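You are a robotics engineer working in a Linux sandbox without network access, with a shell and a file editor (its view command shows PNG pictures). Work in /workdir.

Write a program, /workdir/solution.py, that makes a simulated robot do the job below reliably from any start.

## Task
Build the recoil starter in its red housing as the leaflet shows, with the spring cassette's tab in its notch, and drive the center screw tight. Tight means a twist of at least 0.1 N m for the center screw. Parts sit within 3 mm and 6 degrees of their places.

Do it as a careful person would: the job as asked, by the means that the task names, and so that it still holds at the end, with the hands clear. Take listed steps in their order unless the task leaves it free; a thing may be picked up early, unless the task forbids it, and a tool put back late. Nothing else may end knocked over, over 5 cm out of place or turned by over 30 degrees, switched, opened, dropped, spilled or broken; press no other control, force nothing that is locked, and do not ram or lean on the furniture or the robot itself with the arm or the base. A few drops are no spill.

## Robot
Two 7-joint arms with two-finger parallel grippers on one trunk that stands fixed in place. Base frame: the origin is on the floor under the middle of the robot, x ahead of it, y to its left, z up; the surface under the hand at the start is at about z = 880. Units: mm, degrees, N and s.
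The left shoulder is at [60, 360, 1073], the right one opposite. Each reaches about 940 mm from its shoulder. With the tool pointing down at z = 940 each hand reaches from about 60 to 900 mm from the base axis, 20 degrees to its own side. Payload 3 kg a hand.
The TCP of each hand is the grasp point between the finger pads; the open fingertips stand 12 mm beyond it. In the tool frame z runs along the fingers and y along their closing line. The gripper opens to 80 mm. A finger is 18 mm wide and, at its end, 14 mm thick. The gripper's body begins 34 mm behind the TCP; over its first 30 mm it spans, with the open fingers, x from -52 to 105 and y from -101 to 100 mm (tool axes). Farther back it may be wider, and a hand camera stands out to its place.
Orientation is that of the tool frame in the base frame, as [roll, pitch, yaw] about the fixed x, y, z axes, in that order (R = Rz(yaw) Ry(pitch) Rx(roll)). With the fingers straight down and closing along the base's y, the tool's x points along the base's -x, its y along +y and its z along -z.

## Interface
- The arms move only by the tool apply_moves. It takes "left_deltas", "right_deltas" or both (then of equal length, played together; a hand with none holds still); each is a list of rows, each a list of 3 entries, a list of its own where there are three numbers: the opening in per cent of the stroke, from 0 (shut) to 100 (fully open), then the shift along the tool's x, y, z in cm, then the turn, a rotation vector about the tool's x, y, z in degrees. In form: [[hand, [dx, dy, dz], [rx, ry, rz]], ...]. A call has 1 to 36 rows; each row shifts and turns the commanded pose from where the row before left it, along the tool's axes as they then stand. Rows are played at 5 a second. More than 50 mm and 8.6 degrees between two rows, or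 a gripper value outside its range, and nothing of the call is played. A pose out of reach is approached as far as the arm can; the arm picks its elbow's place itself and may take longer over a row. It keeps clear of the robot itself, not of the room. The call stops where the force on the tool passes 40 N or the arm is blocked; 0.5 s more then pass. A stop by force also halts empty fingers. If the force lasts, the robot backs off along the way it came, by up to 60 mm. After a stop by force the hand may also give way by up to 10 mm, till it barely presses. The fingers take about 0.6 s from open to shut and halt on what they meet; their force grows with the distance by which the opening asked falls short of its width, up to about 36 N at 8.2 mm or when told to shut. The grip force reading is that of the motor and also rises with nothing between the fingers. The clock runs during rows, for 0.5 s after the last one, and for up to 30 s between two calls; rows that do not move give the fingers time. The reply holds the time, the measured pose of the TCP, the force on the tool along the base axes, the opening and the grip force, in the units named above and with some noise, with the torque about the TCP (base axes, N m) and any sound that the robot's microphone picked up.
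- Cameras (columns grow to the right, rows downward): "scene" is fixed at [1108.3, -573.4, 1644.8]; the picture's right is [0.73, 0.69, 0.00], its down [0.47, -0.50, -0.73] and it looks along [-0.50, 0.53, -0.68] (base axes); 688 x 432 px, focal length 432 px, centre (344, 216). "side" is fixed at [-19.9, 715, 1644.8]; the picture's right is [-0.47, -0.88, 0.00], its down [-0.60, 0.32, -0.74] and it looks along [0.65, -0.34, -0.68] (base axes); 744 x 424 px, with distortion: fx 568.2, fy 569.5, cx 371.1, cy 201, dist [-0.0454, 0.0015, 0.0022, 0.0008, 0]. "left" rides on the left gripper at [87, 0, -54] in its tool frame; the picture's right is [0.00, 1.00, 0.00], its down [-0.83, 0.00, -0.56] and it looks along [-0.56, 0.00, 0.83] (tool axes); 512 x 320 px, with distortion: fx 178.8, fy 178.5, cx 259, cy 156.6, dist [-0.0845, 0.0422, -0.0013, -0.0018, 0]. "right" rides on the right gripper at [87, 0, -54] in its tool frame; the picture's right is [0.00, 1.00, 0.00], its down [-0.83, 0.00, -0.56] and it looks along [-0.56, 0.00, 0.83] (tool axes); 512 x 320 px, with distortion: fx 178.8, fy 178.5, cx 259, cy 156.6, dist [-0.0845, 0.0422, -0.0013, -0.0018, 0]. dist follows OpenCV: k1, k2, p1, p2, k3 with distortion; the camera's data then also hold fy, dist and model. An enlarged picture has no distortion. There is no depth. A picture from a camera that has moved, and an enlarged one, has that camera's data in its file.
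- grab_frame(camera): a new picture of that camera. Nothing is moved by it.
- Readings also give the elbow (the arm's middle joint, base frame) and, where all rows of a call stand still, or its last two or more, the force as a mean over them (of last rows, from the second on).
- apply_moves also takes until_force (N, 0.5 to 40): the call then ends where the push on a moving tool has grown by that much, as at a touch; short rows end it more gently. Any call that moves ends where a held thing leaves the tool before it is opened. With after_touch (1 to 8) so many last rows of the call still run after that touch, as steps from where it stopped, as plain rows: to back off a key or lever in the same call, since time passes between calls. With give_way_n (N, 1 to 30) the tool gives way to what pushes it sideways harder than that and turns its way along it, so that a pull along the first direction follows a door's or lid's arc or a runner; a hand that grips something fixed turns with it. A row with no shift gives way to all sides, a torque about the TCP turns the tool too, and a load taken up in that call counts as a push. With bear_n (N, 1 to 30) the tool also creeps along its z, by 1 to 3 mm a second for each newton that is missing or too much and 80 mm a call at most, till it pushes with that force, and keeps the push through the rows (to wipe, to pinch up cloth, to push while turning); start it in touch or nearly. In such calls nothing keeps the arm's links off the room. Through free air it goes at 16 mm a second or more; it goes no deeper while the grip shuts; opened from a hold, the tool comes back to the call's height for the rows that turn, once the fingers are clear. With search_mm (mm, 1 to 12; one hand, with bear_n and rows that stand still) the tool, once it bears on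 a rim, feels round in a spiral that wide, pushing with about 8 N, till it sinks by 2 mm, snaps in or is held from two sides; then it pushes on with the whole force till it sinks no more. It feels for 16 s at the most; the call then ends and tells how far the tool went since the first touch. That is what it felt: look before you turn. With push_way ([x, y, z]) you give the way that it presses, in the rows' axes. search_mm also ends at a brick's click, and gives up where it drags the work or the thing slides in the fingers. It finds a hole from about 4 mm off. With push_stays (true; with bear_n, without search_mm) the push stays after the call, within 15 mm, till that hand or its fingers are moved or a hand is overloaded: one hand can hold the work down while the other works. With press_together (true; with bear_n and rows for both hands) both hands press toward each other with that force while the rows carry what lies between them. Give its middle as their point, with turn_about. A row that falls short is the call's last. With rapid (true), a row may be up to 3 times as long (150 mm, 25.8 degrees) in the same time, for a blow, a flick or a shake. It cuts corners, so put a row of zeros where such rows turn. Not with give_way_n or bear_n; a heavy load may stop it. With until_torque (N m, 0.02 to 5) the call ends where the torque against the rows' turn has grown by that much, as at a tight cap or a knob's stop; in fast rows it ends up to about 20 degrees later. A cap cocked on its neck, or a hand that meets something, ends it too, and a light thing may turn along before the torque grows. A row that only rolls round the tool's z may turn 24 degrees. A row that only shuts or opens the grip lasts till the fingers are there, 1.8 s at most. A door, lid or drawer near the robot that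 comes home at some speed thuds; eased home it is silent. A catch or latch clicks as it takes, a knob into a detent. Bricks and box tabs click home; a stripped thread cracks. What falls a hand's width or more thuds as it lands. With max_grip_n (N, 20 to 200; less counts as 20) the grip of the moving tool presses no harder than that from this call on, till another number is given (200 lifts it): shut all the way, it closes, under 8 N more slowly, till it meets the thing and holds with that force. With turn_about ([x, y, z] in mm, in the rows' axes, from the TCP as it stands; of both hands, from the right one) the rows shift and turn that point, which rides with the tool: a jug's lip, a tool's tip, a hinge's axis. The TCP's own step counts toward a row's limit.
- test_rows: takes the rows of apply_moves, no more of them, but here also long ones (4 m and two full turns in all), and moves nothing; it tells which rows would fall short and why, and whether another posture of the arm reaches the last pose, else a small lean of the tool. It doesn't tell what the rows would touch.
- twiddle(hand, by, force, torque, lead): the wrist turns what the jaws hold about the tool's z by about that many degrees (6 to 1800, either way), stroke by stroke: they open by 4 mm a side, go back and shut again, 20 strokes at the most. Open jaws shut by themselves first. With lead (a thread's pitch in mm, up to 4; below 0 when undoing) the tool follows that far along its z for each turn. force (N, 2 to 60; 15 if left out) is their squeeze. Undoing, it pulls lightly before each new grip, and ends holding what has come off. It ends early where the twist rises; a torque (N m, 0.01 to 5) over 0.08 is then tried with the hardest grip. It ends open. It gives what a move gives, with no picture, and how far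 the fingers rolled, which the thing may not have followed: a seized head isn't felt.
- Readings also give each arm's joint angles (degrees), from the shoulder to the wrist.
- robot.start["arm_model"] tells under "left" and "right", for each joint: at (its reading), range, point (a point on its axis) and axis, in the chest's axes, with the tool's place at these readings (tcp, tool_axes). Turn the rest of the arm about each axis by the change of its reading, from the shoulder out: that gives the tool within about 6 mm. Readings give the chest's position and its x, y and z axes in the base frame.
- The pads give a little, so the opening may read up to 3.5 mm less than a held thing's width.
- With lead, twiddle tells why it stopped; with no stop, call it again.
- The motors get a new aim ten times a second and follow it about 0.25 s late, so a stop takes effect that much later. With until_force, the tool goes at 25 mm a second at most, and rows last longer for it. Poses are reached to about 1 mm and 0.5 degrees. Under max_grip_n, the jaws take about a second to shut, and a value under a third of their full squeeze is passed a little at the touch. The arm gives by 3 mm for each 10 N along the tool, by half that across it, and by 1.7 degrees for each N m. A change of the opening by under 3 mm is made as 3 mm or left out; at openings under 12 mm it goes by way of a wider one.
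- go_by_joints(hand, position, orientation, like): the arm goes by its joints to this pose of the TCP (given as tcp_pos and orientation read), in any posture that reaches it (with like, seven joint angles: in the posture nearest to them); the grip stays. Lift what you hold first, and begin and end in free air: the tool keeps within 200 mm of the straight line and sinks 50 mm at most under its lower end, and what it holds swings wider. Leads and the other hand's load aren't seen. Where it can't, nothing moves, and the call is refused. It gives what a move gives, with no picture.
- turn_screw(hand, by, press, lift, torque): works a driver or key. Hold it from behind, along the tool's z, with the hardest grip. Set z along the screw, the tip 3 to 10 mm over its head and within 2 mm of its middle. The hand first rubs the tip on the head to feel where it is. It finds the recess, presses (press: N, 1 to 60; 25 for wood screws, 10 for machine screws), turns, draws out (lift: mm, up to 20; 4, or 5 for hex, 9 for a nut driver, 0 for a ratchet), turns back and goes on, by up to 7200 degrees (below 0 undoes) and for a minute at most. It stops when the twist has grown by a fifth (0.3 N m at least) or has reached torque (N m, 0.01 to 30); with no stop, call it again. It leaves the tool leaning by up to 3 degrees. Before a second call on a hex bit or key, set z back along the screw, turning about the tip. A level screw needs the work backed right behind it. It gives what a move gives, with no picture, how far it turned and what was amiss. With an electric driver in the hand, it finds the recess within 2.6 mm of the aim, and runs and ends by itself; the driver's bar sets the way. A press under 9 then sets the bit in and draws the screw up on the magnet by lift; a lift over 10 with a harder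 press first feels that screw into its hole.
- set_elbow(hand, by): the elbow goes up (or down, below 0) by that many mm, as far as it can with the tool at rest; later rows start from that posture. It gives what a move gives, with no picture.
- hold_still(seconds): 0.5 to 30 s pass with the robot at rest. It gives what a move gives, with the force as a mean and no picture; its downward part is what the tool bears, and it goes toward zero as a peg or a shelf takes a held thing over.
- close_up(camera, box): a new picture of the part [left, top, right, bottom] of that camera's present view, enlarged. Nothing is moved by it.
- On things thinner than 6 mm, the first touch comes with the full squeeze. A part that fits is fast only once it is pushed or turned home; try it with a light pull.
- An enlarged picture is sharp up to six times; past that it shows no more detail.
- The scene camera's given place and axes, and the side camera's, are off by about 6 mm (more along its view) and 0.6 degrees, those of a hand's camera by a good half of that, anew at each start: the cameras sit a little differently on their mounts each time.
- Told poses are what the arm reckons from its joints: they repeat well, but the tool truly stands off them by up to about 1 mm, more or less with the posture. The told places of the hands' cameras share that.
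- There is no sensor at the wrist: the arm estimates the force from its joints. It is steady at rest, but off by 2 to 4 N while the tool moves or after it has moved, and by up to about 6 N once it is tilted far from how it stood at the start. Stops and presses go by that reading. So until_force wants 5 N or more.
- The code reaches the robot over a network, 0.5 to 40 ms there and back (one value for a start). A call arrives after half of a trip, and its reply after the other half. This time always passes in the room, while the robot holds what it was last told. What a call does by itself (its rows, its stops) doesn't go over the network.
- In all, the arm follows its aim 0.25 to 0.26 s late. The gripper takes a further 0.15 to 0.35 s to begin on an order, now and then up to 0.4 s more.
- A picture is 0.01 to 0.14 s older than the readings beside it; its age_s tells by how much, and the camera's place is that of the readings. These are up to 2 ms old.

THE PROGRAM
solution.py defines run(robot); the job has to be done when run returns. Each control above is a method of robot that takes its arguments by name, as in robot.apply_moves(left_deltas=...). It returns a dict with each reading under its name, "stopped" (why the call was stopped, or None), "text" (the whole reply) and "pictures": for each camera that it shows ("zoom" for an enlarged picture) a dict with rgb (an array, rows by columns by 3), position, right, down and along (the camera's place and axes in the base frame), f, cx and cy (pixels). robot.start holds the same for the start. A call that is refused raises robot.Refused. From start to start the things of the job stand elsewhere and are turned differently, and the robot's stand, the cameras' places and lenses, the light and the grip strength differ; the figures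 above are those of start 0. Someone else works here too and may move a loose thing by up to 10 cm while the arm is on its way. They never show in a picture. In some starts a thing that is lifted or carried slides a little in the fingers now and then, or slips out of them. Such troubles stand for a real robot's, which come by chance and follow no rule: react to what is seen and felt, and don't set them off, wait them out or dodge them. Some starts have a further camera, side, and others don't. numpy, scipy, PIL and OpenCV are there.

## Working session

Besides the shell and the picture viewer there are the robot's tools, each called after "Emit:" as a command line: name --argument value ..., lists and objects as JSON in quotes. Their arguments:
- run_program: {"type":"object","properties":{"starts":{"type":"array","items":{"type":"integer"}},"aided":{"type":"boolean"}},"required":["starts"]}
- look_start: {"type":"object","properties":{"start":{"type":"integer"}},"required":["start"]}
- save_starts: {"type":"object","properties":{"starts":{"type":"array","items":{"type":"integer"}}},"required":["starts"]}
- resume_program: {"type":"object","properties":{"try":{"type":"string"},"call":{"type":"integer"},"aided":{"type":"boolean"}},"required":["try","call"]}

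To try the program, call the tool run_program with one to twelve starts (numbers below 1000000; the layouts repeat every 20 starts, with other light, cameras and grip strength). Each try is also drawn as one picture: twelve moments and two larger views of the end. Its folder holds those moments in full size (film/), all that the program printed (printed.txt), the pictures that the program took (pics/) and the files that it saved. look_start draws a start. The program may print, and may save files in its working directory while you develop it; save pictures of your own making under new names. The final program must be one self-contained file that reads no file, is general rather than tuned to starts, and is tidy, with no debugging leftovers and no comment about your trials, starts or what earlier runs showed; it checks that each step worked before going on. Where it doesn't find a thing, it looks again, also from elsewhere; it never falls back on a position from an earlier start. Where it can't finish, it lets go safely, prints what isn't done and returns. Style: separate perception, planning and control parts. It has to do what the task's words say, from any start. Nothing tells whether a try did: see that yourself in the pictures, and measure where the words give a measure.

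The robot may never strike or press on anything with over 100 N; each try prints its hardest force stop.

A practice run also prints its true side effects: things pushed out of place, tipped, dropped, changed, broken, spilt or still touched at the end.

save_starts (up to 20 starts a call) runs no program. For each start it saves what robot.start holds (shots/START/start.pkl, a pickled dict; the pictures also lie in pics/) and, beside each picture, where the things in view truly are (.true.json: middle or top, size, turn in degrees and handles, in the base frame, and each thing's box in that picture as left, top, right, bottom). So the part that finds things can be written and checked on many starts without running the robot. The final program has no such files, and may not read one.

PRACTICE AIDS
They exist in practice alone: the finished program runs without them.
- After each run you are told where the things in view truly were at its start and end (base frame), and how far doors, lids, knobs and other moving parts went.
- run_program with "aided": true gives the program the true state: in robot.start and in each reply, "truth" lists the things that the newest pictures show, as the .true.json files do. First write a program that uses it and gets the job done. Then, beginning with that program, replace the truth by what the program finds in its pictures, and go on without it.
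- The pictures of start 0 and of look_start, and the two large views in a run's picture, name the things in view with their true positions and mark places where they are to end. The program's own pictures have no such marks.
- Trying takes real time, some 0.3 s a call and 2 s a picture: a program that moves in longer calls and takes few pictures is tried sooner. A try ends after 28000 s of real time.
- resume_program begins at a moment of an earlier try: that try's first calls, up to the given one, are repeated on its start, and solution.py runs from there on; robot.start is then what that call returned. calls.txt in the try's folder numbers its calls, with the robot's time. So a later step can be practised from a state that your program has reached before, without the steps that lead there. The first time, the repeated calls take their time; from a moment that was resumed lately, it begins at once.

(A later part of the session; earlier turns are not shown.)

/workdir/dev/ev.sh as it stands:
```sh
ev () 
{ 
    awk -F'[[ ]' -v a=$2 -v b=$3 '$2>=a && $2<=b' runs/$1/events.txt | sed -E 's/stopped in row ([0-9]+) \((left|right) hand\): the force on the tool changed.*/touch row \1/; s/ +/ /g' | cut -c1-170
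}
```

Emit:
run_program --starts '[93,94,95,96,97,98,99,185,186,187,188,189]'

```text
start 93: the program ran to its end; ended at 765 s after 447 calls; force stops 0; side effects: none; picture: runs/072_start93/film.png
truly, at the start (base frame, mm): spring cassette middle [785.0, 268.0, 894.0], turned -35.0 degrees; rope reel middle [768.0, 162.0, 902.0], turned -70.0 degrees; starter pawl middle [772.0, -172.0, 902.0], turned -90.0 degrees; starter pawl middle [772.0, -220.0, 902.0], turned -90.0 degrees; friction collar middle [838.0, -210.0, 894.0], turned -90.0 degrees; friction plate middle [840.0, -300.0, 894.0], turned -90.0 degrees; cross screwdriver middle [694.0, -248.0, 904.0], turned -90.0 degrees; starter housing middle [777.0, -1.0, 915.0], turned -90.0 degrees; starter job board middle [768.0, -20.0, 903.0], turned -90.0 degrees; starter leaflet middle [688.0, 592.0, 1013.0], turned -67.0 degrees
truly, at the end (base frame, mm): spring cassette middle [763.0, -20.0, 899.0], turned -90.0 degrees; rope reel middle [768.0, -20.0, 917.0], turned -91.0 degrees; starter pawl middle [770.0, -39.0, 927.0], turned -92.0 degrees; starter pawl middle [766.0, -1.0, 927.0], turned 90.0 degrees; friction collar middle [768.0, -19.0, 932.0], turned -1.0 degrees; friction plate middle [768.0, -20.0, 943.0], turned -92.0 degrees; cross screwdriver middle [690.0, -247.0, 904.0], turned -91.0 degrees; starter leaflet middle [688.0, 592.0, 1013.0], turned -67.0 degrees; maple block middle [770.0, -590.0, 915.0], turned 100.0 degrees; starter job board middle [768.0, -20.0, 903.0], turned -90.0 degrees; starter housing middle [777.0, -1.0, 915.0], turned -90.0 degrees
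truly, parts that move: measuring drawer slides from 0 (shut) to 352 (open) mm: 0 at the start, 0 to 0 on the way, 0 at the end; spanners drawer slides from 0 (shut) to 352 (open) mm: 0 at the start, 0 to 0 on the way, 0 at the end; tire inflator pressure dial turns from 0 (shut) to 120 (open) degrees: 0 at the start, 0 to 0 on the way, 0 at the end; tire inflator start button slides from 0 (shut) to 4 (open) mm: -0 at the start, -0 to -0 on the way, -0 at the end; locks drawer slides from 0 (shut) to 352 (open) mm: 0 at the start, 0 to 0 on the way, 0 at the end; bronze bushing slides from 0 (shut) to 17 (open) mm: 0 at the start, 0 to 0 on the way, 0 at the end
[446 761s] The starter is built and its screw is tight.

start 94: the program ran to its end; ended at 774 s after 445 calls; force stops 0; side effects: none; picture: runs/072_start94/film.png
truly, at the start (base frame, mm): spring cassette middle [785.0, 268.0, 894.0], turned -35.0 degrees; rope reel middle [768.0, 162.0, 902.0], turned -70.0 degrees; starter pawl middle [772.0, -172.0, 902.0], turned -90.0 degrees; starter pawl middle [772.0, -220.0, 902.0], turned -90.0 degrees; friction collar middle [838.0, -210.0, 894.0], turned -90.0 degrees; friction plate middle [840.0, -300.0, 894.0], turned -90.0 degrees; center screw middle [768.0, -270.0, 902.0], turned -90.0 degrees; starter housing middle [777.0, -1.0, 915.0], turned -90.0 degrees; cross screwdriver middle [694.0, -248.0, 904.0], turned -90.0 degrees; starter job board middle [768.0, -20.0, 903.0], turned -90.0 degrees; tire inflator pressure dial middle [922.0, 5.0, 940.0], turned to 0.0 degrees (shut 0.0, open 120.0); tire inflator start button middle [929.0, -50.0, 928.0], slid to -0.0 (shut 0.0, open 4.0); maple block middle [770.0,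 -590.0, 915.0], turned 100.0 degrees
truly, at the end (base frame, mm): spring cassette middle [764.0, -20.0, 899.0], turned -90.0 degrees; rope reel middle [768.0, -19.0, 917.0], turned -91.0 degrees; starter pawl middle [766.0, 0.0, 927.0], turned 90.0 degrees; starter pawl middle [771.0, -38.0, 927.0], turned -90.0 degrees; friction collar middle [768.0, -20.0, 932.0], turned -120.0 degrees; friction plate middle [768.0, -19.0, 943.0], turned -92.0 degrees; cross screwdriver middle [695.0, -248.0, 904.0], turned -90.0 degrees; starter leaflet middle [680.0, 594.0, 1013.0], turned -77.0 degrees; maple block middle [770.0, -590.0, 915.0], turned 100.0 degrees; starter job board middle [768.0, -20.0, 903.0], turned -90.0 degrees; starter housing middle [777.0, -1.0, 915.0], turned -90.0 degrees
truly, parts that move: tire inflator pressure dial turns from 0 (shut) to 120 (open) degrees: 0 at the start, 0 to 0 on the way, 0 at the end; tire inflator start button slides from 0 (shut) to 4 (open) mm: -0 at the start, -0 to -0 on the way, -0 at the end; measuring drawer slides from 0 (shut) to 352 (open) mm: 0 at the start, 0 to 0 on the way, 0 at the end; spanners drawer slides from 0 (shut) to 352 (open) mm: 0 at the start, 0 to 0 on the way, 0 at the end; locks drawer slides from 0 (shut) to 352 (open) mm: 0 at the start, 0 to 0 on the way, 0 at the end
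[444 770s] The starter is built and its screw is tight.

start 95: the program ran to its end; ended at 733 s after 425 calls; force stops 0; side effects: none; picture: runs/072_start95/film.png
truly, at the start (base frame, mm): spring cassette middle [785.0, 268.0, 894.0], turned -35.0 degrees; rope reel middle [768.0, 162.0, 902.0], turned -70.0 degrees; starter pawl middle [772.0, -172.0, 902.0], turned -90.0 degrees; starter pawl middle [772.0, -220.0, 902.0], turned -90.0 degrees; friction collar middle [838.0, -210.0, 894.0], turned -90.0 degrees; friction plate middle [840.0, -300.0, 894.0], turned -90.0 degrees; center screw middle [768.0, -270.0, 902.0], turned -90.0 degrees; cross screwdriver middle [694.0, -248.0, 904.0], turned -90.0 degrees; starter housing middle [777.0, -1.0, 915.0], turned -90.0 degrees; starter job board middle [768.0, -20.0, 903.0], turned -90.0 degrees; maple block middle [770.0, -590.0, 915.0], turned 100.0 degrees
truly, at the end (base frame, mm): spring cassette middle [763.0, -20.0, 899.0], turned -91.0 degrees; rope reel middle [767.0, -21.0, 917.0], turned -92.0 degrees; starter pawl middle [769.0, -40.0, 927.0], turned -91.0 degrees; starter pawl middle [766.0, -2.0, 927.0], turned 90.0 degrees; friction collar middle [767.0, -21.0, 932.0], turned -1.0 degrees; friction plate middle [767.0, -21.0, 943.0], turned -92.0 degrees; center screw middle [767.0, -21.0, 943.0], turned -152.0 degrees; cross screwdriver middle [692.0, -246.0, 904.0], turned -90.0 degrees; starter leaflet middle [697.0, 600.0, 1013.0], turned -67.0 degrees; maple block middle [770.0, -590.0, 915.0], turned 100.0 degrees; starter job board middle [767.0, -21.0, 903.0], turned -90.0 degrees; starter housing middle [776.0, -2.0, 915.0], turned -90.0 degrees
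truly, parts that move: tire inflator pressure dial turns from 0 (shut) to 120 (open) degrees: 0 at the start, 0 to 0 on the way, 0 at the end; tire inflator start button slides from 0 (shut) to 4 (open) mm: -0 at the start, -0 to -0 on the way, -0 at the end
[424 729s] The starter is built and its screw is tight.

start 96: the program ran to its end; ended at 954 s after 568 calls; force stops 0; side effects: none; picture: runs/072_start96/film.png
truly, at the start (base frame, mm): spring cassette middle [785.0, 268.0, 894.0], turned -35.0 degrees; rope reel middle [768.0, 162.0, 902.0], turned -70.0 degrees; starter pawl middle [772.0, -172.0, 902.0], turned -90.0 degrees; starter pawl middle [772.0, -220.0, 902.0], turned -90.0 degrees; friction collar middle [838.0, -210.0, 894.0], turned -90.0 degrees; friction plate middle [840.0, -300.0, 894.0], turned -90.0 degrees; center screw middle [768.0, -270.0, 902.0], turned -90.0 degrees; cross screwdriver middle [694.0, -248.0, 904.0], turned -90.0 degrees; starter housing middle [777.0, -1.0, 915.0], turned -90.0 degrees; starter job board middle [768.0, -20.0, 903.0], turned -90.0 degrees; tire inflator pressure dial middle [922.0, 5.0, 940.0], turned to 0.0 degrees (shut 0.0, open 120.0); maple block middle [770.0, -590.0, 915.0], turned 100.0 degrees
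truly, at the end (base frame, mm): spring cassette middle [764.0, -19.0, 899.0], turned -91.0 degrees; rope reel middle [769.0, -20.0, 917.0], turned -91.0 degrees; starter pawl middle [767.0, -1.0, 927.0], turned 89.0 degrees; starter pawl middle [771.0, -39.0, 927.0], turned -92.0 degrees; friction collar middle [769.0, -20.0, 932.0], turned -151.0 degrees; friction plate middle [769.0, -20.0, 943.0], turned -92.0 degrees; center screw middle [769.0, -20.0, 943.0], turned -161.0 degrees; cross screwdriver middle [692.0, -247.0, 904.0], turned -92.0 degrees; starter leaflet middle [662.0, 635.0, 1013.0], turned -70.0 degrees; maple block middle [770.0, -590.0, 915.0], turned 100.0 degrees; starter job board middle [769.0, -20.0, 903.0], turned -90.0 degrees; starter housing middle [777.0, -1.0, 915.0], turned -90.0 degrees
truly, parts that move: tire inflator pressure dial turns from 0 (shut) to 120 (open) degrees: 0 at the start, 0 to 0 on the way, 0 at the end; measuring drawer slides from 0 (shut) to 352 (open) mm: 0 at the start, 0 to 0 on the way, 0 at the end; spanners drawer slides from 0 (shut) to 352 (open) mm: 0 at the start, 0 to 0 on the way, 0 at the end; tire inflator start button slides from 0 (shut) to 4 (open) mm: -0 at the start, -0 to -0 on the way, -0 at the end; locks drawer slides from 0 (shut) to 352 (open) mm: 0 at the start, 0 to 0 on the way, 0 at the end
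[73 108s] Trying again: the spring cassette slipped out of the fingers.
[206 318s] Trying again: the right hand met something.
[567 949s] The starter is built and its screw is tight.

start 97: the program ran to its end; ended at 774 s after 452 calls; force stops 0; side effects: none; picture: runs/072_start97/film.png
truly, at the start (base frame, mm): spring cassette middle [785.0, 268.0, 894.0], turned -35.0 degrees; rope reel middle [768.0, 162.0, 902.0], turned -70.0 degrees; starter pawl middle [772.0, -172.0, 902.0], turned -90.0 degrees; starter pawl middle [772.0, -220.0, 902.0], turned -90.0 degrees; friction collar middle [838.0, -210.0, 894.0], turned -90.0 degrees; friction plate middle [840.0, -300.0, 894.0], turned -90.0 degrees; center screw middle [768.0, -270.0, 902.0], turned -90.0 degrees; cross screwdriver middle [694.0, -248.0, 904.0], turned -90.0 degrees; starter job board middle [768.0, -20.0, 903.0], turned -90.0 degrees; starter housing middle [777.0, -1.0, 915.0], turned -90.0 degrees; tire inflator air chuck middle [990.0, -130.0, 1022.0], turned -90.0 degrees; maple block middle [770.0, -590.0, 915.0], turned 100.0 degrees; tire inflator hose middle [991.0, -254.0, 942.0]
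truly, at the end (base frame, mm): spring cassette middle [764.0, -21.0, 899.0], turned -91.0 degrees; rope reel middle [769.0, -20.0, 917.0], turned -91.0 degrees; starter pawl middle [771.0, -40.0, 927.0], turned -91.0 degrees; starter pawl middle [767.0, -1.0, 927.0], turned 89.0 degrees; friction collar middle [768.0, -20.0, 932.0], turned -1.0 degrees; friction plate middle [769.0, -20.0, 943.0], turned -92.0 degrees; center screw middle [768.0, -20.0, 943.0], turned -153.0 degrees; cross screwdriver middle [696.0, -248.0, 904.0], turned -90.0 degrees; starter leaflet middle [662.0, 607.0, 1013.0], turned -55.0 degrees; maple block middle [770.0, -590.0, 915.0], turned 100.0 degrees; starter job board middle [768.0, -20.0, 903.0], turned -90.0 degrees; starter housing middle [777.0, -1.0, 915.0], turned -90.0 degrees
truly, parts that move: tire inflator pressure dial turns from 0 (shut) to 120 (open) degrees: 0 at the start, 0 to 0 on the way, 0 at the end; tire inflator start button slides from 0 (shut) to 4 (open) mm: -0 at the start, -0 to -0 on the way, -0 at the end
[451 770s] The starter is built and its screw is tight.

start 98: the program ran to its end; ended at 1052 s after 644 calls; force stops 0; side effects: none; picture: runs/072_start98/film.png
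truly, at the start (base frame, mm): spring cassette middle [785.0, 268.0, 894.0], turned -35.0 degrees; rope reel middle [768.0, 162.0, 902.0], turned -70.0 degrees; starter pawl middle [772.0, -172.0, 902.0], turned -90.0 degrees; starter pawl middle [772.0, -220.0, 902.0], turned -90.0 degrees; friction collar middle [838.0, -210.0, 894.0], turned -90.0 degrees; friction plate middle [840.0, -300.0, 894.0], turned -90.0 degrees; center screw middle [768.0, -270.0, 902.0], turned -90.0 degrees; cross screwdriver middle [694.0, -248.0, 904.0], turned -90.0 degrees; starter housing middle [777.0, -1.0, 915.0], turned -90.0 degrees; starter job board middle [768.0, -20.0, 903.0], turned -90.0 degrees; tire inflator pressure dial middle [922.0, 5.0, 940.0], turned to 0.0 degrees (shut 0.0, open 120.0)
truly, at the end (base frame, mm): spring cassette middle [764.0, -20.0, 899.0], turned -91.0 degrees; rope reel middle [768.0, -20.0, 917.0], turned -92.0 degrees; starter pawl middle [767.0, 0.0, 927.0], turned 88.0 degrees; starter pawl middle [770.0, -39.0, 927.0], turned -91.0 degrees; friction collar middle [768.0, -20.0, 932.0], turned -1.0 degrees; friction plate middle [768.0, -20.0, 943.0], turned -90.0 degrees; center screw middle [768.0, -20.0, 943.0], turned -160.0 degrees; cross screwdriver middle [696.0, -247.0, 904.0], turned -91.0 degrees; starter leaflet middle [672.0, 592.0, 1013.0], turned -56.0 degrees; maple block middle [770.0, -590.0, 915.0], turned 100.0 degrees; starter job board middle [768.0, -20.0, 903.0], turned -90.0 degrees; starter housing middle [777.0, -1.0, 915.0], turned -90.0 degrees
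truly, parts that move: tire inflator pressure dial turns from 0 (shut) to 120 (open) degrees: 0 at the start, 0 to 0 on the way, 0 at the end; measuring drawer slides from 0 (shut) to 352 (open) mm: 0 at the start, 0 to 0 on the way, 0 at the end; spanners drawer slides from 0 (shut) to 352 (open) mm: 0 at the start, 0 to 0 on the way, 0 at the end; tire inflator start button slides from 0 (shut) to 4 (open) mm: -0 at the start, -0 to -0 on the way, -0 at the end; locks drawer slides from 0 (shut) to 352 (open) mm: 0 at the start, 0 to 0 on the way, 0 at the end
[232 328s] Trying again: the pawl slipped out of the fingers.
[276 400s] Trying again: the pawl slipped out of the fingers.
[420 607s] Trying again: the friction plate is no longer where it was.
[643 1048s] The starter is built and its screw is tight.

start 99: the program ran to its end; ended at 801 s after 473 calls; force stops 0; side effects: none; picture: runs/072_start99/film.png
truly, at the start (base frame, mm): spring cassette middle [785.0, 268.0, 894.0], turned -35.0 degrees; rope reel middle [768.0, 162.0, 902.0], turned -70.0 degrees; starter pawl middle [772.0, -172.0, 902.0], turned -90.0 degrees; starter pawl middle [772.0, -220.0, 902.0], turned -90.0 degrees; friction collar middle [838.0, -210.0, 894.0], turned -90.0 degrees; friction plate middle [840.0, -300.0, 894.0], turned -90.0 degrees; center screw middle [768.0, -270.0, 902.0], turned -90.0 degrees; cross screwdriver middle [694.0, -248.0, 904.0], turned -90.0 degrees; starter housing middle [777.0, -1.0, 915.0], turned -90.0 degrees; maple block middle [770.0, -590.0, 915.0], turned 100.0 degrees; starter job board middle [768.0, -20.0, 903.0], turned -90.0 degrees; tire inflator pressure dial middle [922.0, 5.0, 940.0], turned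 to 0.0 degrees (shut 0.0, open 120.0); starter leaflet middle [713.0, 638.0, 1013.0], turned -66.0 degrees
truly, at the end (base frame, mm): spring cassette middle [764.0, -21.0, 899.0], turned -90.0 degrees; rope reel middle [768.0, -20.0, 917.0], turned -91.0 degrees; starter pawl middle [766.0, -2.0, 927.0], turned 90.0 degrees; starter pawl middle [770.0, -39.0, 927.0], turned -91.0 degrees; friction collar middle [768.0, -20.0, 932.0], turned -115.0 degrees; friction plate middle [768.0, -21.0, 943.0], turned -92.0 degrees; cross screwdriver middle [696.0, -247.0, 904.0], turned -90.0 degrees; starter leaflet middle [713.0, 638.0, 1013.0], turned -66.0 degrees; maple block middle [770.0, -590.0, 915.0], turned 100.0 degrees; starter job board middle [768.0, -20.0, 903.0], turned -90.0 degrees; starter housing middle [777.0, -1.0, 915.0], turned -90.0 degrees
truly, parts that move: tire inflator pressure dial turns from 0 (shut) to 120 (open) degrees: 0 at the start, 0 to 0 on the way, 0 at the end; measuring drawer slides from 0 (shut) to 352 (open) mm: 0 at the start, 0 to 0 on the way, 0 at the end; spanners drawer slides from 0 (shut) to 352 (open) mm: 0 at the start, 0 to 0 on the way, 0 at the end; tire inflator start button slides from 0 (shut) to 4 (open) mm: -0 at the start, -0 to -0 on the way, -0 at the end; locks drawer slides from 0 (shut) to 352 (open) mm: 0 at the start, 0 to 0 on the way, 0 at the end
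[155 228s] Trying again: the friction collar is no longer where it was.
[472 797s] The starter is built and its screw is tight.

start 185: the program ran to its end; ended at 976 s after 612 calls; force stops 0; side effects: none; picture: runs/072_start185/film.png
truly, at the start (base frame, mm): spring cassette middle [785.0, 268.0, 894.0], turned -35.0 degrees; rope reel middle [768.0, 162.0, 902.0], turned -70.0 degrees; starter pawl middle [772.0, -172.0, 902.0], turned -90.0 degrees; starter pawl middle [772.0, -220.0, 902.0], turned -90.0 degrees; friction collar middle [838.0, -210.0, 894.0], turned -90.0 degrees; friction plate middle [840.0, -300.0, 894.0], turned -90.0 degrees; cross screwdriver middle [694.0, -248.0, 904.0], turned -90.0 degrees; starter housing middle [777.0, -1.0, 915.0], turned -90.0 degrees; starter job board middle [768.0, -20.0, 903.0], turned -90.0 degrees; tire inflator pressure dial middle [922.0, 5.0, 940.0], turned to 0.0 degrees (shut 0.0, open 120.0)
truly, at the end (base frame, mm): spring cassette middle [763.0, -20.0, 899.0], turned -91.0 degrees; rope reel middle [768.0, -20.0, 917.0], turned -94.0 degrees; starter pawl middle [769.0, -39.0, 927.0], turned -92.0 degrees; starter pawl middle [766.0, -2.0, 927.0], turned 88.0 degrees; friction collar middle [768.0, -20.0, 932.0], turned -123.0 degrees; friction plate middle [768.0, -20.0, 943.0], turned -92.0 degrees; cross screwdriver middle [693.0, -248.0, 904.0], turned -91.0 degrees; starter leaflet middle [622.0, 631.0, 1013.0], turned -78.0 degrees; maple block middle [770.0, -590.0, 915.0], turned 100.0 degrees; starter job board middle [768.0, -20.0, 903.0], turned -90.0 degrees; starter housing middle [777.0, -1.0, 915.0], turned -90.0 degrees
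truly, parts that move: tire inflator pressure dial turns from 0 (shut) to 120 (open) degrees: 0 at the start, 0 to 0 on the way, 0 at the end; tire inflator start button slides from 0 (shut) to 4 (open) mm: -0 at the start, -0 to -0 on the way, -0 at the end; bronze bushing slides from 0 (shut) to 17 (open) mm: 0 at the start, 0 to 0 on the way, 0 at the end; arbor press lever turns from 0 (shut) to 110 (open) degrees: -0 at the start, -0 to -0 on the way, -0 at the end
[253 360s] Trying again: the friction plate slipped out of the fingers.
[328 452s] Trying again: the pawl does not sit in its place.
[611 972s] The starter is built and its screw is tight.

start 186: the program ran to its end; ended at 753 s after 445 calls; force stops 0; side effects: none; picture: runs/072_start186/film.png
truly, at the start (base frame, mm): spring cassette middle [785.0, 268.0, 894.0], turned -35.0 degrees; rope reel middle [768.0, 162.0, 902.0], turned -70.0 degrees; starter pawl middle [772.0, -172.0, 902.0], turned -90.0 degrees; starter pawl middle [772.0, -220.0, 902.0], turned -90.0 degrees; friction collar middle [838.0, -210.0, 894.0], turned -90.0 degrees; friction plate middle [840.0, -300.0, 894.0], turned -90.0 degrees; center screw middle [768.0, -270.0, 902.0], turned -90.0 degrees; cross screwdriver middle [694.0, -248.0, 904.0], turned -90.0 degrees; maple block middle [770.0, -590.0, 915.0], turned 100.0 degrees; starter job board middle [768.0, -20.0, 903.0], turned -90.0 degrees; starter housing middle [777.0, -1.0, 915.0], turned -90.0 degrees
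truly, at the end (base frame, mm): spring cassette middle [764.0, -20.0, 899.0], turned -90.0 degrees; rope reel middle [769.0, -20.0, 917.0], turned -91.0 degrees; starter pawl middle [766.0, -1.0, 927.0], turned 90.0 degrees; starter pawl middle [770.0, -39.0, 927.0], turned -92.0 degrees; friction collar middle [768.0, -20.0, 932.0], turned 0.0 degrees; friction plate middle [768.0, -20.0, 943.0], turned -93.0 degrees; center screw middle [768.0, -20.0, 943.0], turned -169.0 degrees; cross screwdriver middle [694.0, -248.0, 904.0], turned -90.0 degrees; starter leaflet middle [682.0, 620.0, 1013.0], turned -78.0 degrees; maple block middle [770.0, -590.0, 915.0], turned 100.0 degrees; starter job board middle [768.0, -20.0, 903.0], turned -90.0 degrees; starter housing middle [777.0, -1.0, 915.0], turned -90.0 degrees
truly, parts that move: measuring drawer slides from 0 (shut) to 352 (open) mm: 0 at the start, 0 to 0 on the way, 0 at the end; spanners drawer slides from 0 (shut) to 352 (open) mm: 0 at the start, 0 to 0 on the way, 0 at the end; tire inflator pressure dial turns from 0 (shut) to 120 (open) degrees: 0 at the start, 0 to 0 on the way, 0 at the end; tire inflator start button slides from 0 (shut) to 4 (open) mm: -0 at the start, -0 to -0 on the way, -0 at the end; locks drawer slides from 0 (shut) to 352 (open) mm: 0 at the start, 0 to 0 on the way, 0 at the end
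[444 748s] The starter is built and its screw is tight.

start 187: the program ran to its end; ended at 823 s after 474 calls; force stops 0; side effects: none; picture: runs/072_start187/film.png
truly, at the start (base frame, mm): spring cassette middle [785.0, 268.0, 894.0], turned -35.0 degrees; rope reel middle [768.0, 162.0, 902.0], turned -70.0 degrees; starter pawl middle [772.0, -172.0, 902.0], turned -90.0 degrees; starter pawl middle [772.0, -220.0, 902.0], turned -90.0 degrees; friction collar middle [838.0, -210.0, 894.0], turned -90.0 degrees; friction plate middle [840.0, -300.0, 894.0], turned -90.0 degrees; cross screwdriver middle [694.0, -248.0, 904.0], turned -90.0 degrees; starter housing middle [777.0, -1.0, 915.0], turned -90.0 degrees; starter job board middle [768.0, -20.0, 903.0], turned -90.0 degrees; maple block middle [770.0, -590.0, 915.0], turned 100.0 degrees; tire inflator pressure dial middle [922.0, 5.0, 940.0], turned to 0.0 degrees (shut 0.0, open 120.0)
truly, at the end (base frame, mm): spring cassette middle [763.0, -20.0, 899.0], turned -91.0 degrees; rope reel middle [768.0, -19.0, 917.0], turned -92.0 degrees; starter pawl middle [767.0, 0.0, 927.0], turned 88.0 degrees; starter pawl middle [769.0, -38.0, 927.0], turned -91.0 degrees; friction collar middle [768.0, -19.0, 932.0], turned -1.0 degrees; friction plate middle [768.0, -20.0, 943.0], turned -82.0 degrees; cross screwdriver middle [694.0, -246.0, 904.0], turned -90.0 degrees; starter leaflet middle [713.0, 595.0, 1013.0], turned -70.0 degrees; maple block middle [770.0, -590.0, 915.0], turned 100.0 degrees; starter job board middle [768.0, -20.0, 903.0], turned -90.0 degrees; starter housing middle [777.0, -1.0, 915.0], turned -90.0 degrees
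truly, parts that move: tire inflator pressure dial turns from 0 (shut) to 120 (open) degrees: 0 at the start, 0 to 0 on the way, 0 at the end; measuring drawer slides from 0 (shut) to 352 (open) mm: 0 at the start, 0 to 0 on the way, 0 at the end; spanners drawer slides from 0 (shut) to 352 (open) mm: 0 at the start, 0 to 0 on the way, 0 at the end; tire inflator start button slides from 0 (shut) to 4 (open) mm: -0 at the start, -0 to -0 on the way, -0 at the end; locks drawer slides from 0 (shut) to 352 (open) mm: 0 at the start, 0 to 0 on the way, 0 at the end; bronze bushing slides from 0 (shut) to 17 (open) mm: 0 at the start, 0 to 0 on the way, 0 at the end; arbor press lever turns from 0 (shut) to 110 (open) degrees: -0 at the start, -0 to -0 on the way, -0 at the end
[252 367s] Trying again: the friction plate is no longer where it was.
[473 818s] The starter is built and its screw is tight.

start 188: the program ran to its end; ended at 769 s after 457 calls; force stops 0; side effects: none; picture: runs/072_start188/film.png
truly, at the start (base frame, mm): spring cassette middle [785.0, 268.0, 894.0], turned -35.0 degrees; rope reel middle [768.0, 162.0, 902.0], turned -70.0 degrees; starter pawl middle [772.0, -172.0, 902.0], turned -90.0 degrees; starter pawl middle [772.0, -220.0, 902.0], turned -90.0 degrees; friction collar middle [838.0, -210.0, 894.0], turned -90.0 degrees; friction plate middle [840.0, -300.0, 894.0], turned -90.0 degrees; center screw middle [768.0, -270.0, 902.0], turned -90.0 degrees; cross screwdriver middle [694.0, -248.0, 904.0], turned -90.0 degrees; starter housing middle [777.0, -1.0, 915.0], turned -90.0 degrees; starter job board middle [768.0, -20.0, 903.0], turned -90.0 degrees; tire inflator pressure dial middle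 [922.0, 5.0, 940.0], turned to 0.0 degrees (shut 0.0, open 120.0)
truly, at the end (base frame, mm): spring cassette middle [763.0, -20.0, 899.0], turned -90.0 degrees; rope reel middle [768.0, -20.0, 917.0], turned -91.0 degrees; starter pawl middle [766.0, -2.0, 927.0], turned 90.0 degrees; starter pawl middle [770.0, -40.0, 927.0], turned -92.0 degrees; friction collar middle [768.0, -20.0, 932.0], turned 0.0 degrees; friction plate middle [768.0, -20.0, 943.0], turned -93.0 degrees; cross screwdriver middle [693.0, -248.0, 904.0], turned -90.0 degrees; starter leaflet middle [646.0, 645.0, 1013.0], turned -71.0 degrees; maple block middle [770.0, -590.0, 915.0], turned 100.0 degrees; starter job board middle [768.0, -20.0, 903.0], turned -90.0 degrees; starter housing middle [777.0, -1.0, 915.0], turned -91.0 degrees
truly, parts that move: tire inflator pressure dial turns from 0 (shut) to 120 (open) degrees: 0 at the start, 0 to 0 on the way, 0 at the end; measuring drawer slides from 0 (shut) to 352 (open) mm: 0 at the start, 0 to 0 on the way, 0 at the end; spanners drawer slides from 0 (shut) to 352 (open) mm: 0 at the start, 0 to 0 on the way, 0 at the end; tire inflator start button slides from 0 (shut) to 4 (open) mm: -0 at the start, -0 to -0 on the way, -0 at the end; locks drawer slides from 0 (shut) to 352 (open) mm: 0 at the start, 0 to 0 on the way, 0 at the end
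[456 764s] The starter is built and its screw is tight.

start 189: the program ran to its end; ended at 834 s after 510 calls; force stops 0; side effects: none; picture: runs/072_start189/film.png
truly, at the start (base frame, mm): spring cassette middle [785.0, 268.0, 894.0], turned -35.0 degrees; rope reel middle [768.0, 162.0, 902.0], turned -70.0 degrees; starter pawl middle [772.0, -172.0, 902.0], turned -90.0 degrees; starter pawl middle [772.0, -220.0, 902.0], turned -90.0 degrees; friction collar middle [838.0, -210.0, 894.0], turned -90.0 degrees; friction plate middle [840.0, -300.0, 894.0], turned -90.0 degrees; center screw middle [768.0, -270.0, 902.0], turned -90.0 degrees; cross screwdriver middle [694.0, -248.0, 904.0], turned -90.0 degrees; starter housing middle [777.0, -1.0, 915.0], turned -90.0 degrees; starter job board middle [768.0, -20.0, 903.0], turned -90.0 degrees
truly, at the end (base frame, mm): spring cassette middle [764.0, -20.0, 899.0], turned -91.0 degrees; rope reel middle [768.0, -20.0, 917.0], turned -91.0 degrees; starter pawl middle [770.0, -38.0, 927.0], turned -91.0 degrees; starter pawl middle [767.0, -1.0, 927.0], turned 91.0 degrees; friction collar middle [768.0, -20.0, 932.0], turned 74.0 degrees; friction plate middle [768.0, -20.0, 943.0], turned -85.0 degrees; center screw middle [768.0, -20.0, 943.0], turned -164.0 degrees; cross screwdriver middle [691.0, -247.0, 904.0], turned -91.0 degrees; starter leaflet middle [636.0, 615.0, 1013.0], turned -55.0 degrees; maple block middle [770.0, -590.0, 915.0], turned 100.0 degrees; starter job board middle [768.0, -20.0, 903.0], turned -90.0 degrees; starter housing middle [777.0, -1.0, 915.0], turned -90.0 degrees
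truly, parts that move: measuring drawer slides from 0 (shut) to 352 (open) mm: 0 at the start, 0 to 0 on the way, 0 at the end; spanners drawer slides from 0 (shut) to 352 (open) mm: 0 at the start, 0 to 0 on the way, 0 at the end; tire inflator pressure dial turns from 0 (shut) to 120 (open) degrees: 0 at the start, 0 to 0 on the way, 0 at the end; tire inflator start button slides from 0 (shut) to 4 (open) mm: -0 at the start, -0 to -0 on the way, -0 at the end; locks drawer slides from 0 (shut) to 352 (open) mm: 0 at the start, 0 to 0 on the way, 0 at the end
[172 254s] Trying again: the friction collar slipped out of the fingers.
[509 830s] The starter is built and its screw is tight.
```

```bash
cd /workdir; . dev/ev.sh; ev 072_start96 170 225 | head -60; echo; ev 072_start185 250 400 | grep -v "settled\|guess" | head -80
```

```text
[172 272s] #30 track housing align sup 0.91 [768.8, -20.3, 888.6, 0.0, 0.1, 0.0] d [ 0.4 0.4 -0.5 -0. 0.1 -0.1] 0.7s
[172 272s] #31 track rope reel inspect sup 0.91 [768.8, -20.7, 904.2, 0.2, 0.3, -179.7] d [-0.1 0.3 -0.3 -0.1 -0.1 0.2] 0.7s
[172 272s] SITS rope reel True [-0.4, -0.0, 0.0, -0.2, 0.1, 0.2]
[176 279s] #32 identify friction collar examine sup 0.75 [838.7, -210.3, 888.4, -0.0, 0.0, -0.0] d [ 0.3 -0.5 -0.3 -0. -0. 0. ] 0.6s
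[176 279s] DELIVERY friction collar ('right', 22.9, [0.0, 0.0, 14.5, 0.0, 180.0, 0.0], 'cost', 3.1, 'goal', [768.4, -20.7, 927.1, 0.0, -0.0, 90.0], 'twist', np.float64(-6
[179 284s] #33 track friction collar close_on sup 0.88 [839.1, -209.8, 888.6, -0.1, 0.0, -0.0] d [ 0.4 0.5 0.2 -0.1 0. 0. ] 0.2s
[185 290s] settled [ 0.3 -0.4 0. ] [-0.2 0.1 0.1]
[188 295s] grip 22.3 19.8
[189 297s] TAKEN friction collar right [14. 60. -6. 47. 5. 73. 9.] tilt 0.0
[193 302s] #34 track friction collar measure_fit sup 0.69 [769.1, -17.0, 945.8, -5.9, 2.0, 89.8] d [ 0.9 3.4 -2.2 -5. -2.8 0. ] 0.3s
[193 302s] #35 track housing refit_base sup 0.88 [769.9, -19.6, 888.7, 0.1, -0.1, -0.1] d [ 1.5 1.1 -0.5 0.1 -0.1 -0.2] 0.7s
[199 309s] settled [-0.3 -0.1 0.4] [-0. 0. 0.2]
[200 312s] ! apply_moves ["touch row 12
[201 314s] ! apply_moves ["touch row 6
[204 315s] #36 track friction collar measure_fit sup 0.57 [769.6, -17.4, 948.1, 16.6, -16.8, 88.8] d [-0.1 3.1 0.2 21.2 0. -0.1] 0.3s
[204 315s] #37 track housing refit_base sup 0.94 [769.8, -19.5, 888.5, -0.1, -0.0, -0.0] d [-0.1 0.1 -0.2 -0.1 -0. 0.1] 0.6s
[205 317s] ! apply_moves ['right hand out of reach, approached as far as the arm can: row 2 (row 2: the arm is stretched; short by 2.0 mm and 5.0 degrees)']
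[206 318s] PRINT Trying again: the right hand met something.
[209 324s] ! apply_moves ['right hand out of reach, approached as far as the arm can: row 2 (row 2: the arm is stretched; short by 10.0 mm and 0.0 degrees)']
[212 328s] ! apply_moves ['right hand out of reach, approached as far as the arm can: row 2 (row 2: the arm is stretched; short by 8.0 mm and 0.0 degrees)']
[215 331s] ! apply_moves ['right hand out of reach, approached as far as the arm can: row 2 (row 2: the arm is stretched; short by 11.0 mm and 0.0 degrees)']
[218 340s] ! apply_moves ["touch row 29

[250 356s] grip 25.7 16.5
[251 357s] TAKEN friction plate right [ 8. 55. -7. 55. 6. 70. 2.] tilt 0.0
[252 359s] ! apply_moves ['stopped in row 3 (right hand): the held thing left the tool; the commanded pose is now the measured one']
[253 360s] PRINT Trying again: the friction plate slipped out of the fingers.
[260 367s] #48 track rim follow_board sup 0.93 [768.5, -19.9, 889.2, -0.1, -0.0, -0.1] d [-0. 0.4 0.3 -0. 0. -0.5] 0.2s
[263 369s] #49 track housing align sup 0.90 [768.7, -19.9, 888.8, -0.3, -0.2, -0.1] d [ 1.6 0.1 -0.1 -0.2 -0.1 -0.1] 0.7s
[266 372s] #50 track housing align sup 0.88 [768.5, -20.2, 888.9, -0.0, -0.1, -0.1] d [ 1.5 -0.1 -0.1 0.1 -0. -0.1] 0.8s
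[266 372s] #51 track friction collar inspect sup 0.86 [766.8, -19.8, 926.9, 0.2, 0.0, -29.9] d [0.2 0. 0.1 0.3 0.1 0. ] 0.4s
[266 372s] SITS friction collar True [-0.3, 0.1, 0.0, 0.2, 0.2, -0.0]
[269 375s] #52 track housing align sup 0.88 [768.4, -19.6, 888.7, 0.0, -0.2, -0.1] d [ 1.3 0.5 -0.2 0.1 -0.1 -0.1] 0.7s
[272 378s] #53 track housing align sup 0.88 [769.2, -20.5, 888.9, -0.1, -0.2, -0.1] d [ 2.1 -0.4 -0. -0. -0.2 -0.1] 0.7s
[272 378s] #54 track rope reel refit_base sup 0.79 [767.1, -20.0, 904.1, 0.1, -0.3, 0.9] d [-0.4 -0.4 0. 0.1 -0.3 0. ] 0.7s
[272 378s] #55 track pawl* inspect sup 0.98 [758.2, -38.5, 926.6, 0.3, -0.4, -5.1] d [-0.7 0.6 0. -0.2 -0. -3.7] 0.5s
[272 378s] SITS pawl False [-0.9, 0.6, -0.1, 0.2, -0.1, -5.9]
[275 381s] #56 track housing align sup 0.92 [768.1, -19.6, 888.5, -0.0, -0.1, -0.1] d [ 1.4 0.9 -0.5 0. -0.1 -0.1] 0.7s
[278 384s] #57 track housing align sup 0.88 [768.7, -20.2, 889.0, -0.1, -0.2, -0.0] d [ 2. 0.2 0.1 0. -0.1 -0. ] 0.7s
[278 384s] #58 track rope reel refit_base sup 0.81 [766.6, -20.3, 904.2, 0.0, -0.3, 0.9] d [-0.5 -0.3 0.1 0. -0.3 0. ] 0.7s
[278 384s] #59 track pawl* inspect sup 0.99 [775.7, -2.1, 926.7, -0.4, -0.6, 177.4] d [-0. 0. -0. 0.2 -0. -0.1] 0.5s
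[278 384s] SITS rope reel True [0.4, 0.4, 0.2, 0.1, -0.2, 0.9]
[278 384s] SITS pawl True [-1.3, 0.9, -0.3, -0.3, -0.0, -3.5]
[284 394s] #60 identify friction plate examine sup 0.79 [840.0, -298.1, 889.4, -0.0, -0.1, 0.0] d [-3.5 -0. 6.8 -0. -0.1 -0.8] 3.2s
[288 402s] #61 identify pawl examine sup 0.88 [759.3, -38.7, 927.0, 0.0, -0.0, -5.2] d [ 1.1 -0.2 0.4 -0.3 0.4 -0.1] 3.3s
[288 402s] SITS rope reel True [0.4, 0.4, 0.2, 0.1, -0.2, 0.9]
[288 402s] SITS pawl True [0.7, 0.7, 0.1, 0.0, 0.3, -6.0]
[291 407s] #62 track housing align sup 0.86 [768.8, -20.1, 889.0, -0.1, -0.2, -0.2] d [ 2.6 0.6 -0.1 -0. -0.1 -0.2] 0.5s
[294 410s] #63 track housing align sup 0.82 [769.1, -20.4, 889.1, 0.2, -0.1, 0.0] d [ 2.9 0.3 0. 0.3 -0. 0. ] 0.7s
[294 410s] #64 track rope reel refit_base sup 0.75 [766.2, -20.6, 904.3, 0.2, -0.1, 0.1] d [-0.5 -0.3 0.1 0.2 -0.1 -0.8] 0.5s
[294 410s] #65 track pawl* inspect sup 0.97 [757.4, -38.8, 926.5, 0.6, -0.7, -5.6] d [-1.4 0.2 -0.5 0.5 -0.7 -0.5] 0.5s
[294 410s] SITS pawl False [-0.6, 0.8, -0.4, 0.4, -0.5, -5.7]
[298 416s] #66 identify pawl examine sup 0.88 [759.5, -38.5, 926.5, 0.0, -0.0, -5.2] d [ 2. 0.3 0. -0.5 0.7 0.5] 2.8s
[298 416s] DELIVERY pawl ('right', 30, [9.7, -5.1, 15.0, 115.7, -137.9, -0.0], 'cost', 7.0, 'goal', [758.0, -39.6, 927.0, 0.2, -0.1, 0.1], 'twist', np.float64(-56.0)) 0.4
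[301 422s] #67 track pawl* close_on sup 0.92 [758.7, -38.3, 926.7, 0.2, -0.0, -5.1] d [-0.7 0.2 0.2 0.2 -0. 0.1] 0.2s
[305 429s] grip 28.9 20.6
[306 430s] TAKEN pawl right [ 19. 51. 8. 58. -6. 71. -48.] tilt 0.0
[311 434s] #68 track pawl measure_fit sup 0.95 [757.2, -40.1, 941.7, 0.4, 0.2, 0.4] d [-0.6 0.1 0.5 0.1 0.3 0.5] 0.3s
[311 434s] #69 track rope reel refit_base sup 0.89 [767.4, -19.7, 904.2, 0.2, -0.2, -3.2] d [ 1.2 0.9 -0.1 0.2 -0.2 -3.3] 0.3s
[319 444s] INSERTED pawl [ 1.1 -0.5 -0.1] [2.3, -1.3, 0.5]
[325 449s] #70 track housing align sup 0.91 [768.5, -19.8, 888.3, -0.1, -0.1, -0.0] d [ 1.5 0.3 -0.8 -0. -0.1 -0. ] 0.7s
[328 452s] #71 track housing align sup 0.86 [768.8, -20.5, 888.7, -0.0, -0.3, -0.1] d [ 1.8 -0.4 -0.3 0. -0.3 -0.1] 0.6s
[328 452s] #72 track rope reel refit_base sup 0.77 [767.4, -20.4, 904.3, 0.3, -0.4, -4.5] d [ 0. -0.7 0.1 0.3 -0.4 -1.3] 0.6s
[328 452s] #73 track pawl* inspect sup 0.92 [758.6, -39.1, 926.8, 0.3, -0.4, -0.8] d [-0.7 0.4 -0.1 0.5 -0.2 -0.8] 0.4s
[328 452s] SITS rope reel False [0.4, 0.4, 0.2, 0.4, -0.3, -4.5]
[328 452s] SITS pawl False [1.0, -0.3, -0.1, 0.0, 0.0, 3.7]
[328 452s] PRINT Trying again: the pawl does not sit in its place.
[334 459s] #74 track rim follow_board sup 0.94 [768.5, -19.9, 889.3, -0.1, -0.1, -0.2] d [ 0.3 0. 0.1 -0. 0. -0.3] 0.2s
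[337 461s] #75 track housing align sup 0.91 [768.6, -20.0, 888.3, -0.1, -0.2, -0.1] d [ 1.6 0.8 -0.9 -0. -0.1 -0.1] 0.6s
[340 463s] #76 track housing align sup 0.93 [768.7, -19.9, 888.8, -0.0, -0.1, -0.1] d [ 1.6 0.8 -0.3 0. 0. -0.1] 0.7s
[340 463s] #77 track rope reel inspect sup 0.83 [767.6, -20.9, 904.6, -0.0, -0.2, -3.1] d [ 0.2 -0.5 0.3 -0.3 0.2 1.4] 0.7s
[340 463s] SITS rope reel True [0.6, -0.2, 0.4, 0.0, -0.1, -3.1]
[343 466s] #78 track housing align sup 0.87 [768.3, -20.0, 888.2, -0.5, 0.0, -0.0] d [ 1.3 0.7 -1. -0.4 0.1 -0. ] 0.6s
[346 469s] #79 track housing align sup 0.79 [768.7, -20.7, 888.7, 0.3, -0.4, -0.2] d [ 1.7 0.1 -0.4 0.3 -0.3 -0.2] 0.6s
[346 469s] #80 track friction collar inspect sup 0.70 [767.7, -20.1, 926.6, 1.0, -1.2, -29.9] d [ 0.9 0.4 -0.6 0.5 -1.4 -0. ] 0.4s
[346 469s] SITS friction collar True [0.3, 0.9, -0.5, 1.3, -0.7, -0.0]
[349 472s] #81 track housing align sup 0.93 [768.6, -20.0, 888.8, -0.0, -0.3, -0.1] d [ 1.5 0.8 -0.4 0. -0.2 -0.1] 0.7s
[352 474s] #82 track housing align sup 0.89 [768.8, -20.1, 888.7, -0.0, -0.1, 0.0] d [ 1.7 0.6 -0.4 0. -0.1 0.1] 0.6s
[352 474s] #83 track rope reel refit_base sup 0.79 [767.5, -21.0, 904.4, 0.0, -0.4, -3.1] d [-0.1 -0.1 -0.2 0. -0.4 0. ] 0.6s
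[352 474s] #84 track pawl* inspect sup 0.99 [776.1, -2.6, 926.9, -0.5, -0.5, 178.6] d [-0.2 -0.3 0.3 -0.1 -0. 1.2] 0.4s
[352 474s] SITS rope reel True [0.6, -0.2, 0.4, 0.1, -0.3, -3.1]
[352 474s] SITS pawl True [0.4, 0.1, -0.3, -0.3, -0.1, 1.7]
[356 480s] #85 identify pawl examine sup 0.91 [760.1, -38.7, 927.0, -0.0, -0.0, -0.6] d [ 1.5 0.4 0.2 -0.3 0.4 0.1] 3.0s
[356 480s] SITS rope reel True [0.6, -0.2, 0.4, 0.1, -0.3, -3.1]
[356 480s] SITS pawl True [1.8, 0.8, -0.1, -0.0, 0.3, 2.4]
[359 485s] #86 track housing align sup 0.88 [768.6, -20.0, 888.8, -0.3, -0.2, -0.0] d [ 1.7 0.9 -0.2 -0.2 -0.1 -0. ] 0.5s
[362 487s] #87 track housing align sup 0.91 [768.8, -19.9, 888.9, -0.2, -0.2, -0.2] d [ 1.9 0.9 -0.1 -0.1 -0.1 -0.1] 0.5s
[362 487s] #88 track rope reel refit_base sup 0.77 [767.3, -21.2, 904.3, 0.2, -0.3, -4.7] d [-0.2 -0.2 -0.2 0.2 -0.3 -1.6] 0.5s
[362 487s] #89 track pawl* inspect sup 0.98 [758.4, -39.9, 926.8, 0.5, -0.2, -0.4] d [-1.5 -1. -0.1 0.5 -0.2 0.2] 0.4s
[362 487s] SITS pawl False [0.9, -0.4, -0.1, 0.3, 0.0, 4.3]
[366 492s] #90 identify pawl examine sup 0.89 [760.2, -39.1, 926.7, 0.0, -0.1, -0.5] d [ 1.8 0.8 -0.1 -0.5 0.2 -0. ] 3.0s
[366 492s] DELIVERY pawl ('right', 30, [10.2, -2.1, 13.5, 115.7, -137.9, -0.0], 'cost', 6.1, 'goal', [757.5, -39.4, 926.9, 0.2, -0.3, -4.7], 'twist', np.float64(-51.0)) 0
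[369 499s] #91 track pawl* close_on sup 1.00 [759.1, -38.8, 926.9, 0.2, -0.1, -0.5] d [-1.1 0.3 0.2 0.2 0. -0. ] 0.2s
[374 507s] grip 29.2 16.8
[375 508s] TAKEN pawl right [ 19. 52. 9. 57. -7. 72. -53.] tilt 0.0
[380 512s] #92 track pawl measure_fit sup 0.97 [756.7, -39.5, 941.9, 0.9, -0.1, -3.9] d [-0.8 0.3 -0.2 0.3 0.2 0.7] 0.4s
[380 512s] #93 track rope reel refit_base sup 0.87 [767.4, -19.9, 904.4, 0.3, -0.1, -3.2] d [ 0.1 1.2 0.1 0.2 -0.1 1.5] 0.4s
[385 519s] INSERTED pawl [ 0.1 -0.4 -0.7] [2.3, -1.7, -0.6]
[391 524s] #94 track housing align sup 0.90 [768.4, -19.6, 888.0, 0.3, -0.2, -0.1] d [ 1.6 0.2 -0.9 0.3 -0.1 -0.1] 0.6s
[394 527s] #95 track housing align sup 0.87 [768.8, -20.7, 888.7, -0.2, -0.1, -0.1] d [ 1.9 -0.9 -0.2 -0.2 -0. -0.1] 0.6s
[394 527s] #96 track rope reel refit_base sup 0.79 [766.5, -19.9, 904.0, 0.1, -0.4, -4.0] d [-0.9 0. -0.4 0. -0.4 -0.8] 0.6s
[394 527s] #97 track pawl* inspect sup 0.98 [757.8, -38.8, 926.7, 0.1, -0.4, -1.2] d [ 0.4 0. 0.7 0.2 -0.7 -1.2] 0.4s
[394 527s] SITS rope reel True [0.6, -0.2, 0.4, 0.1, -0.3, -4.0]
```

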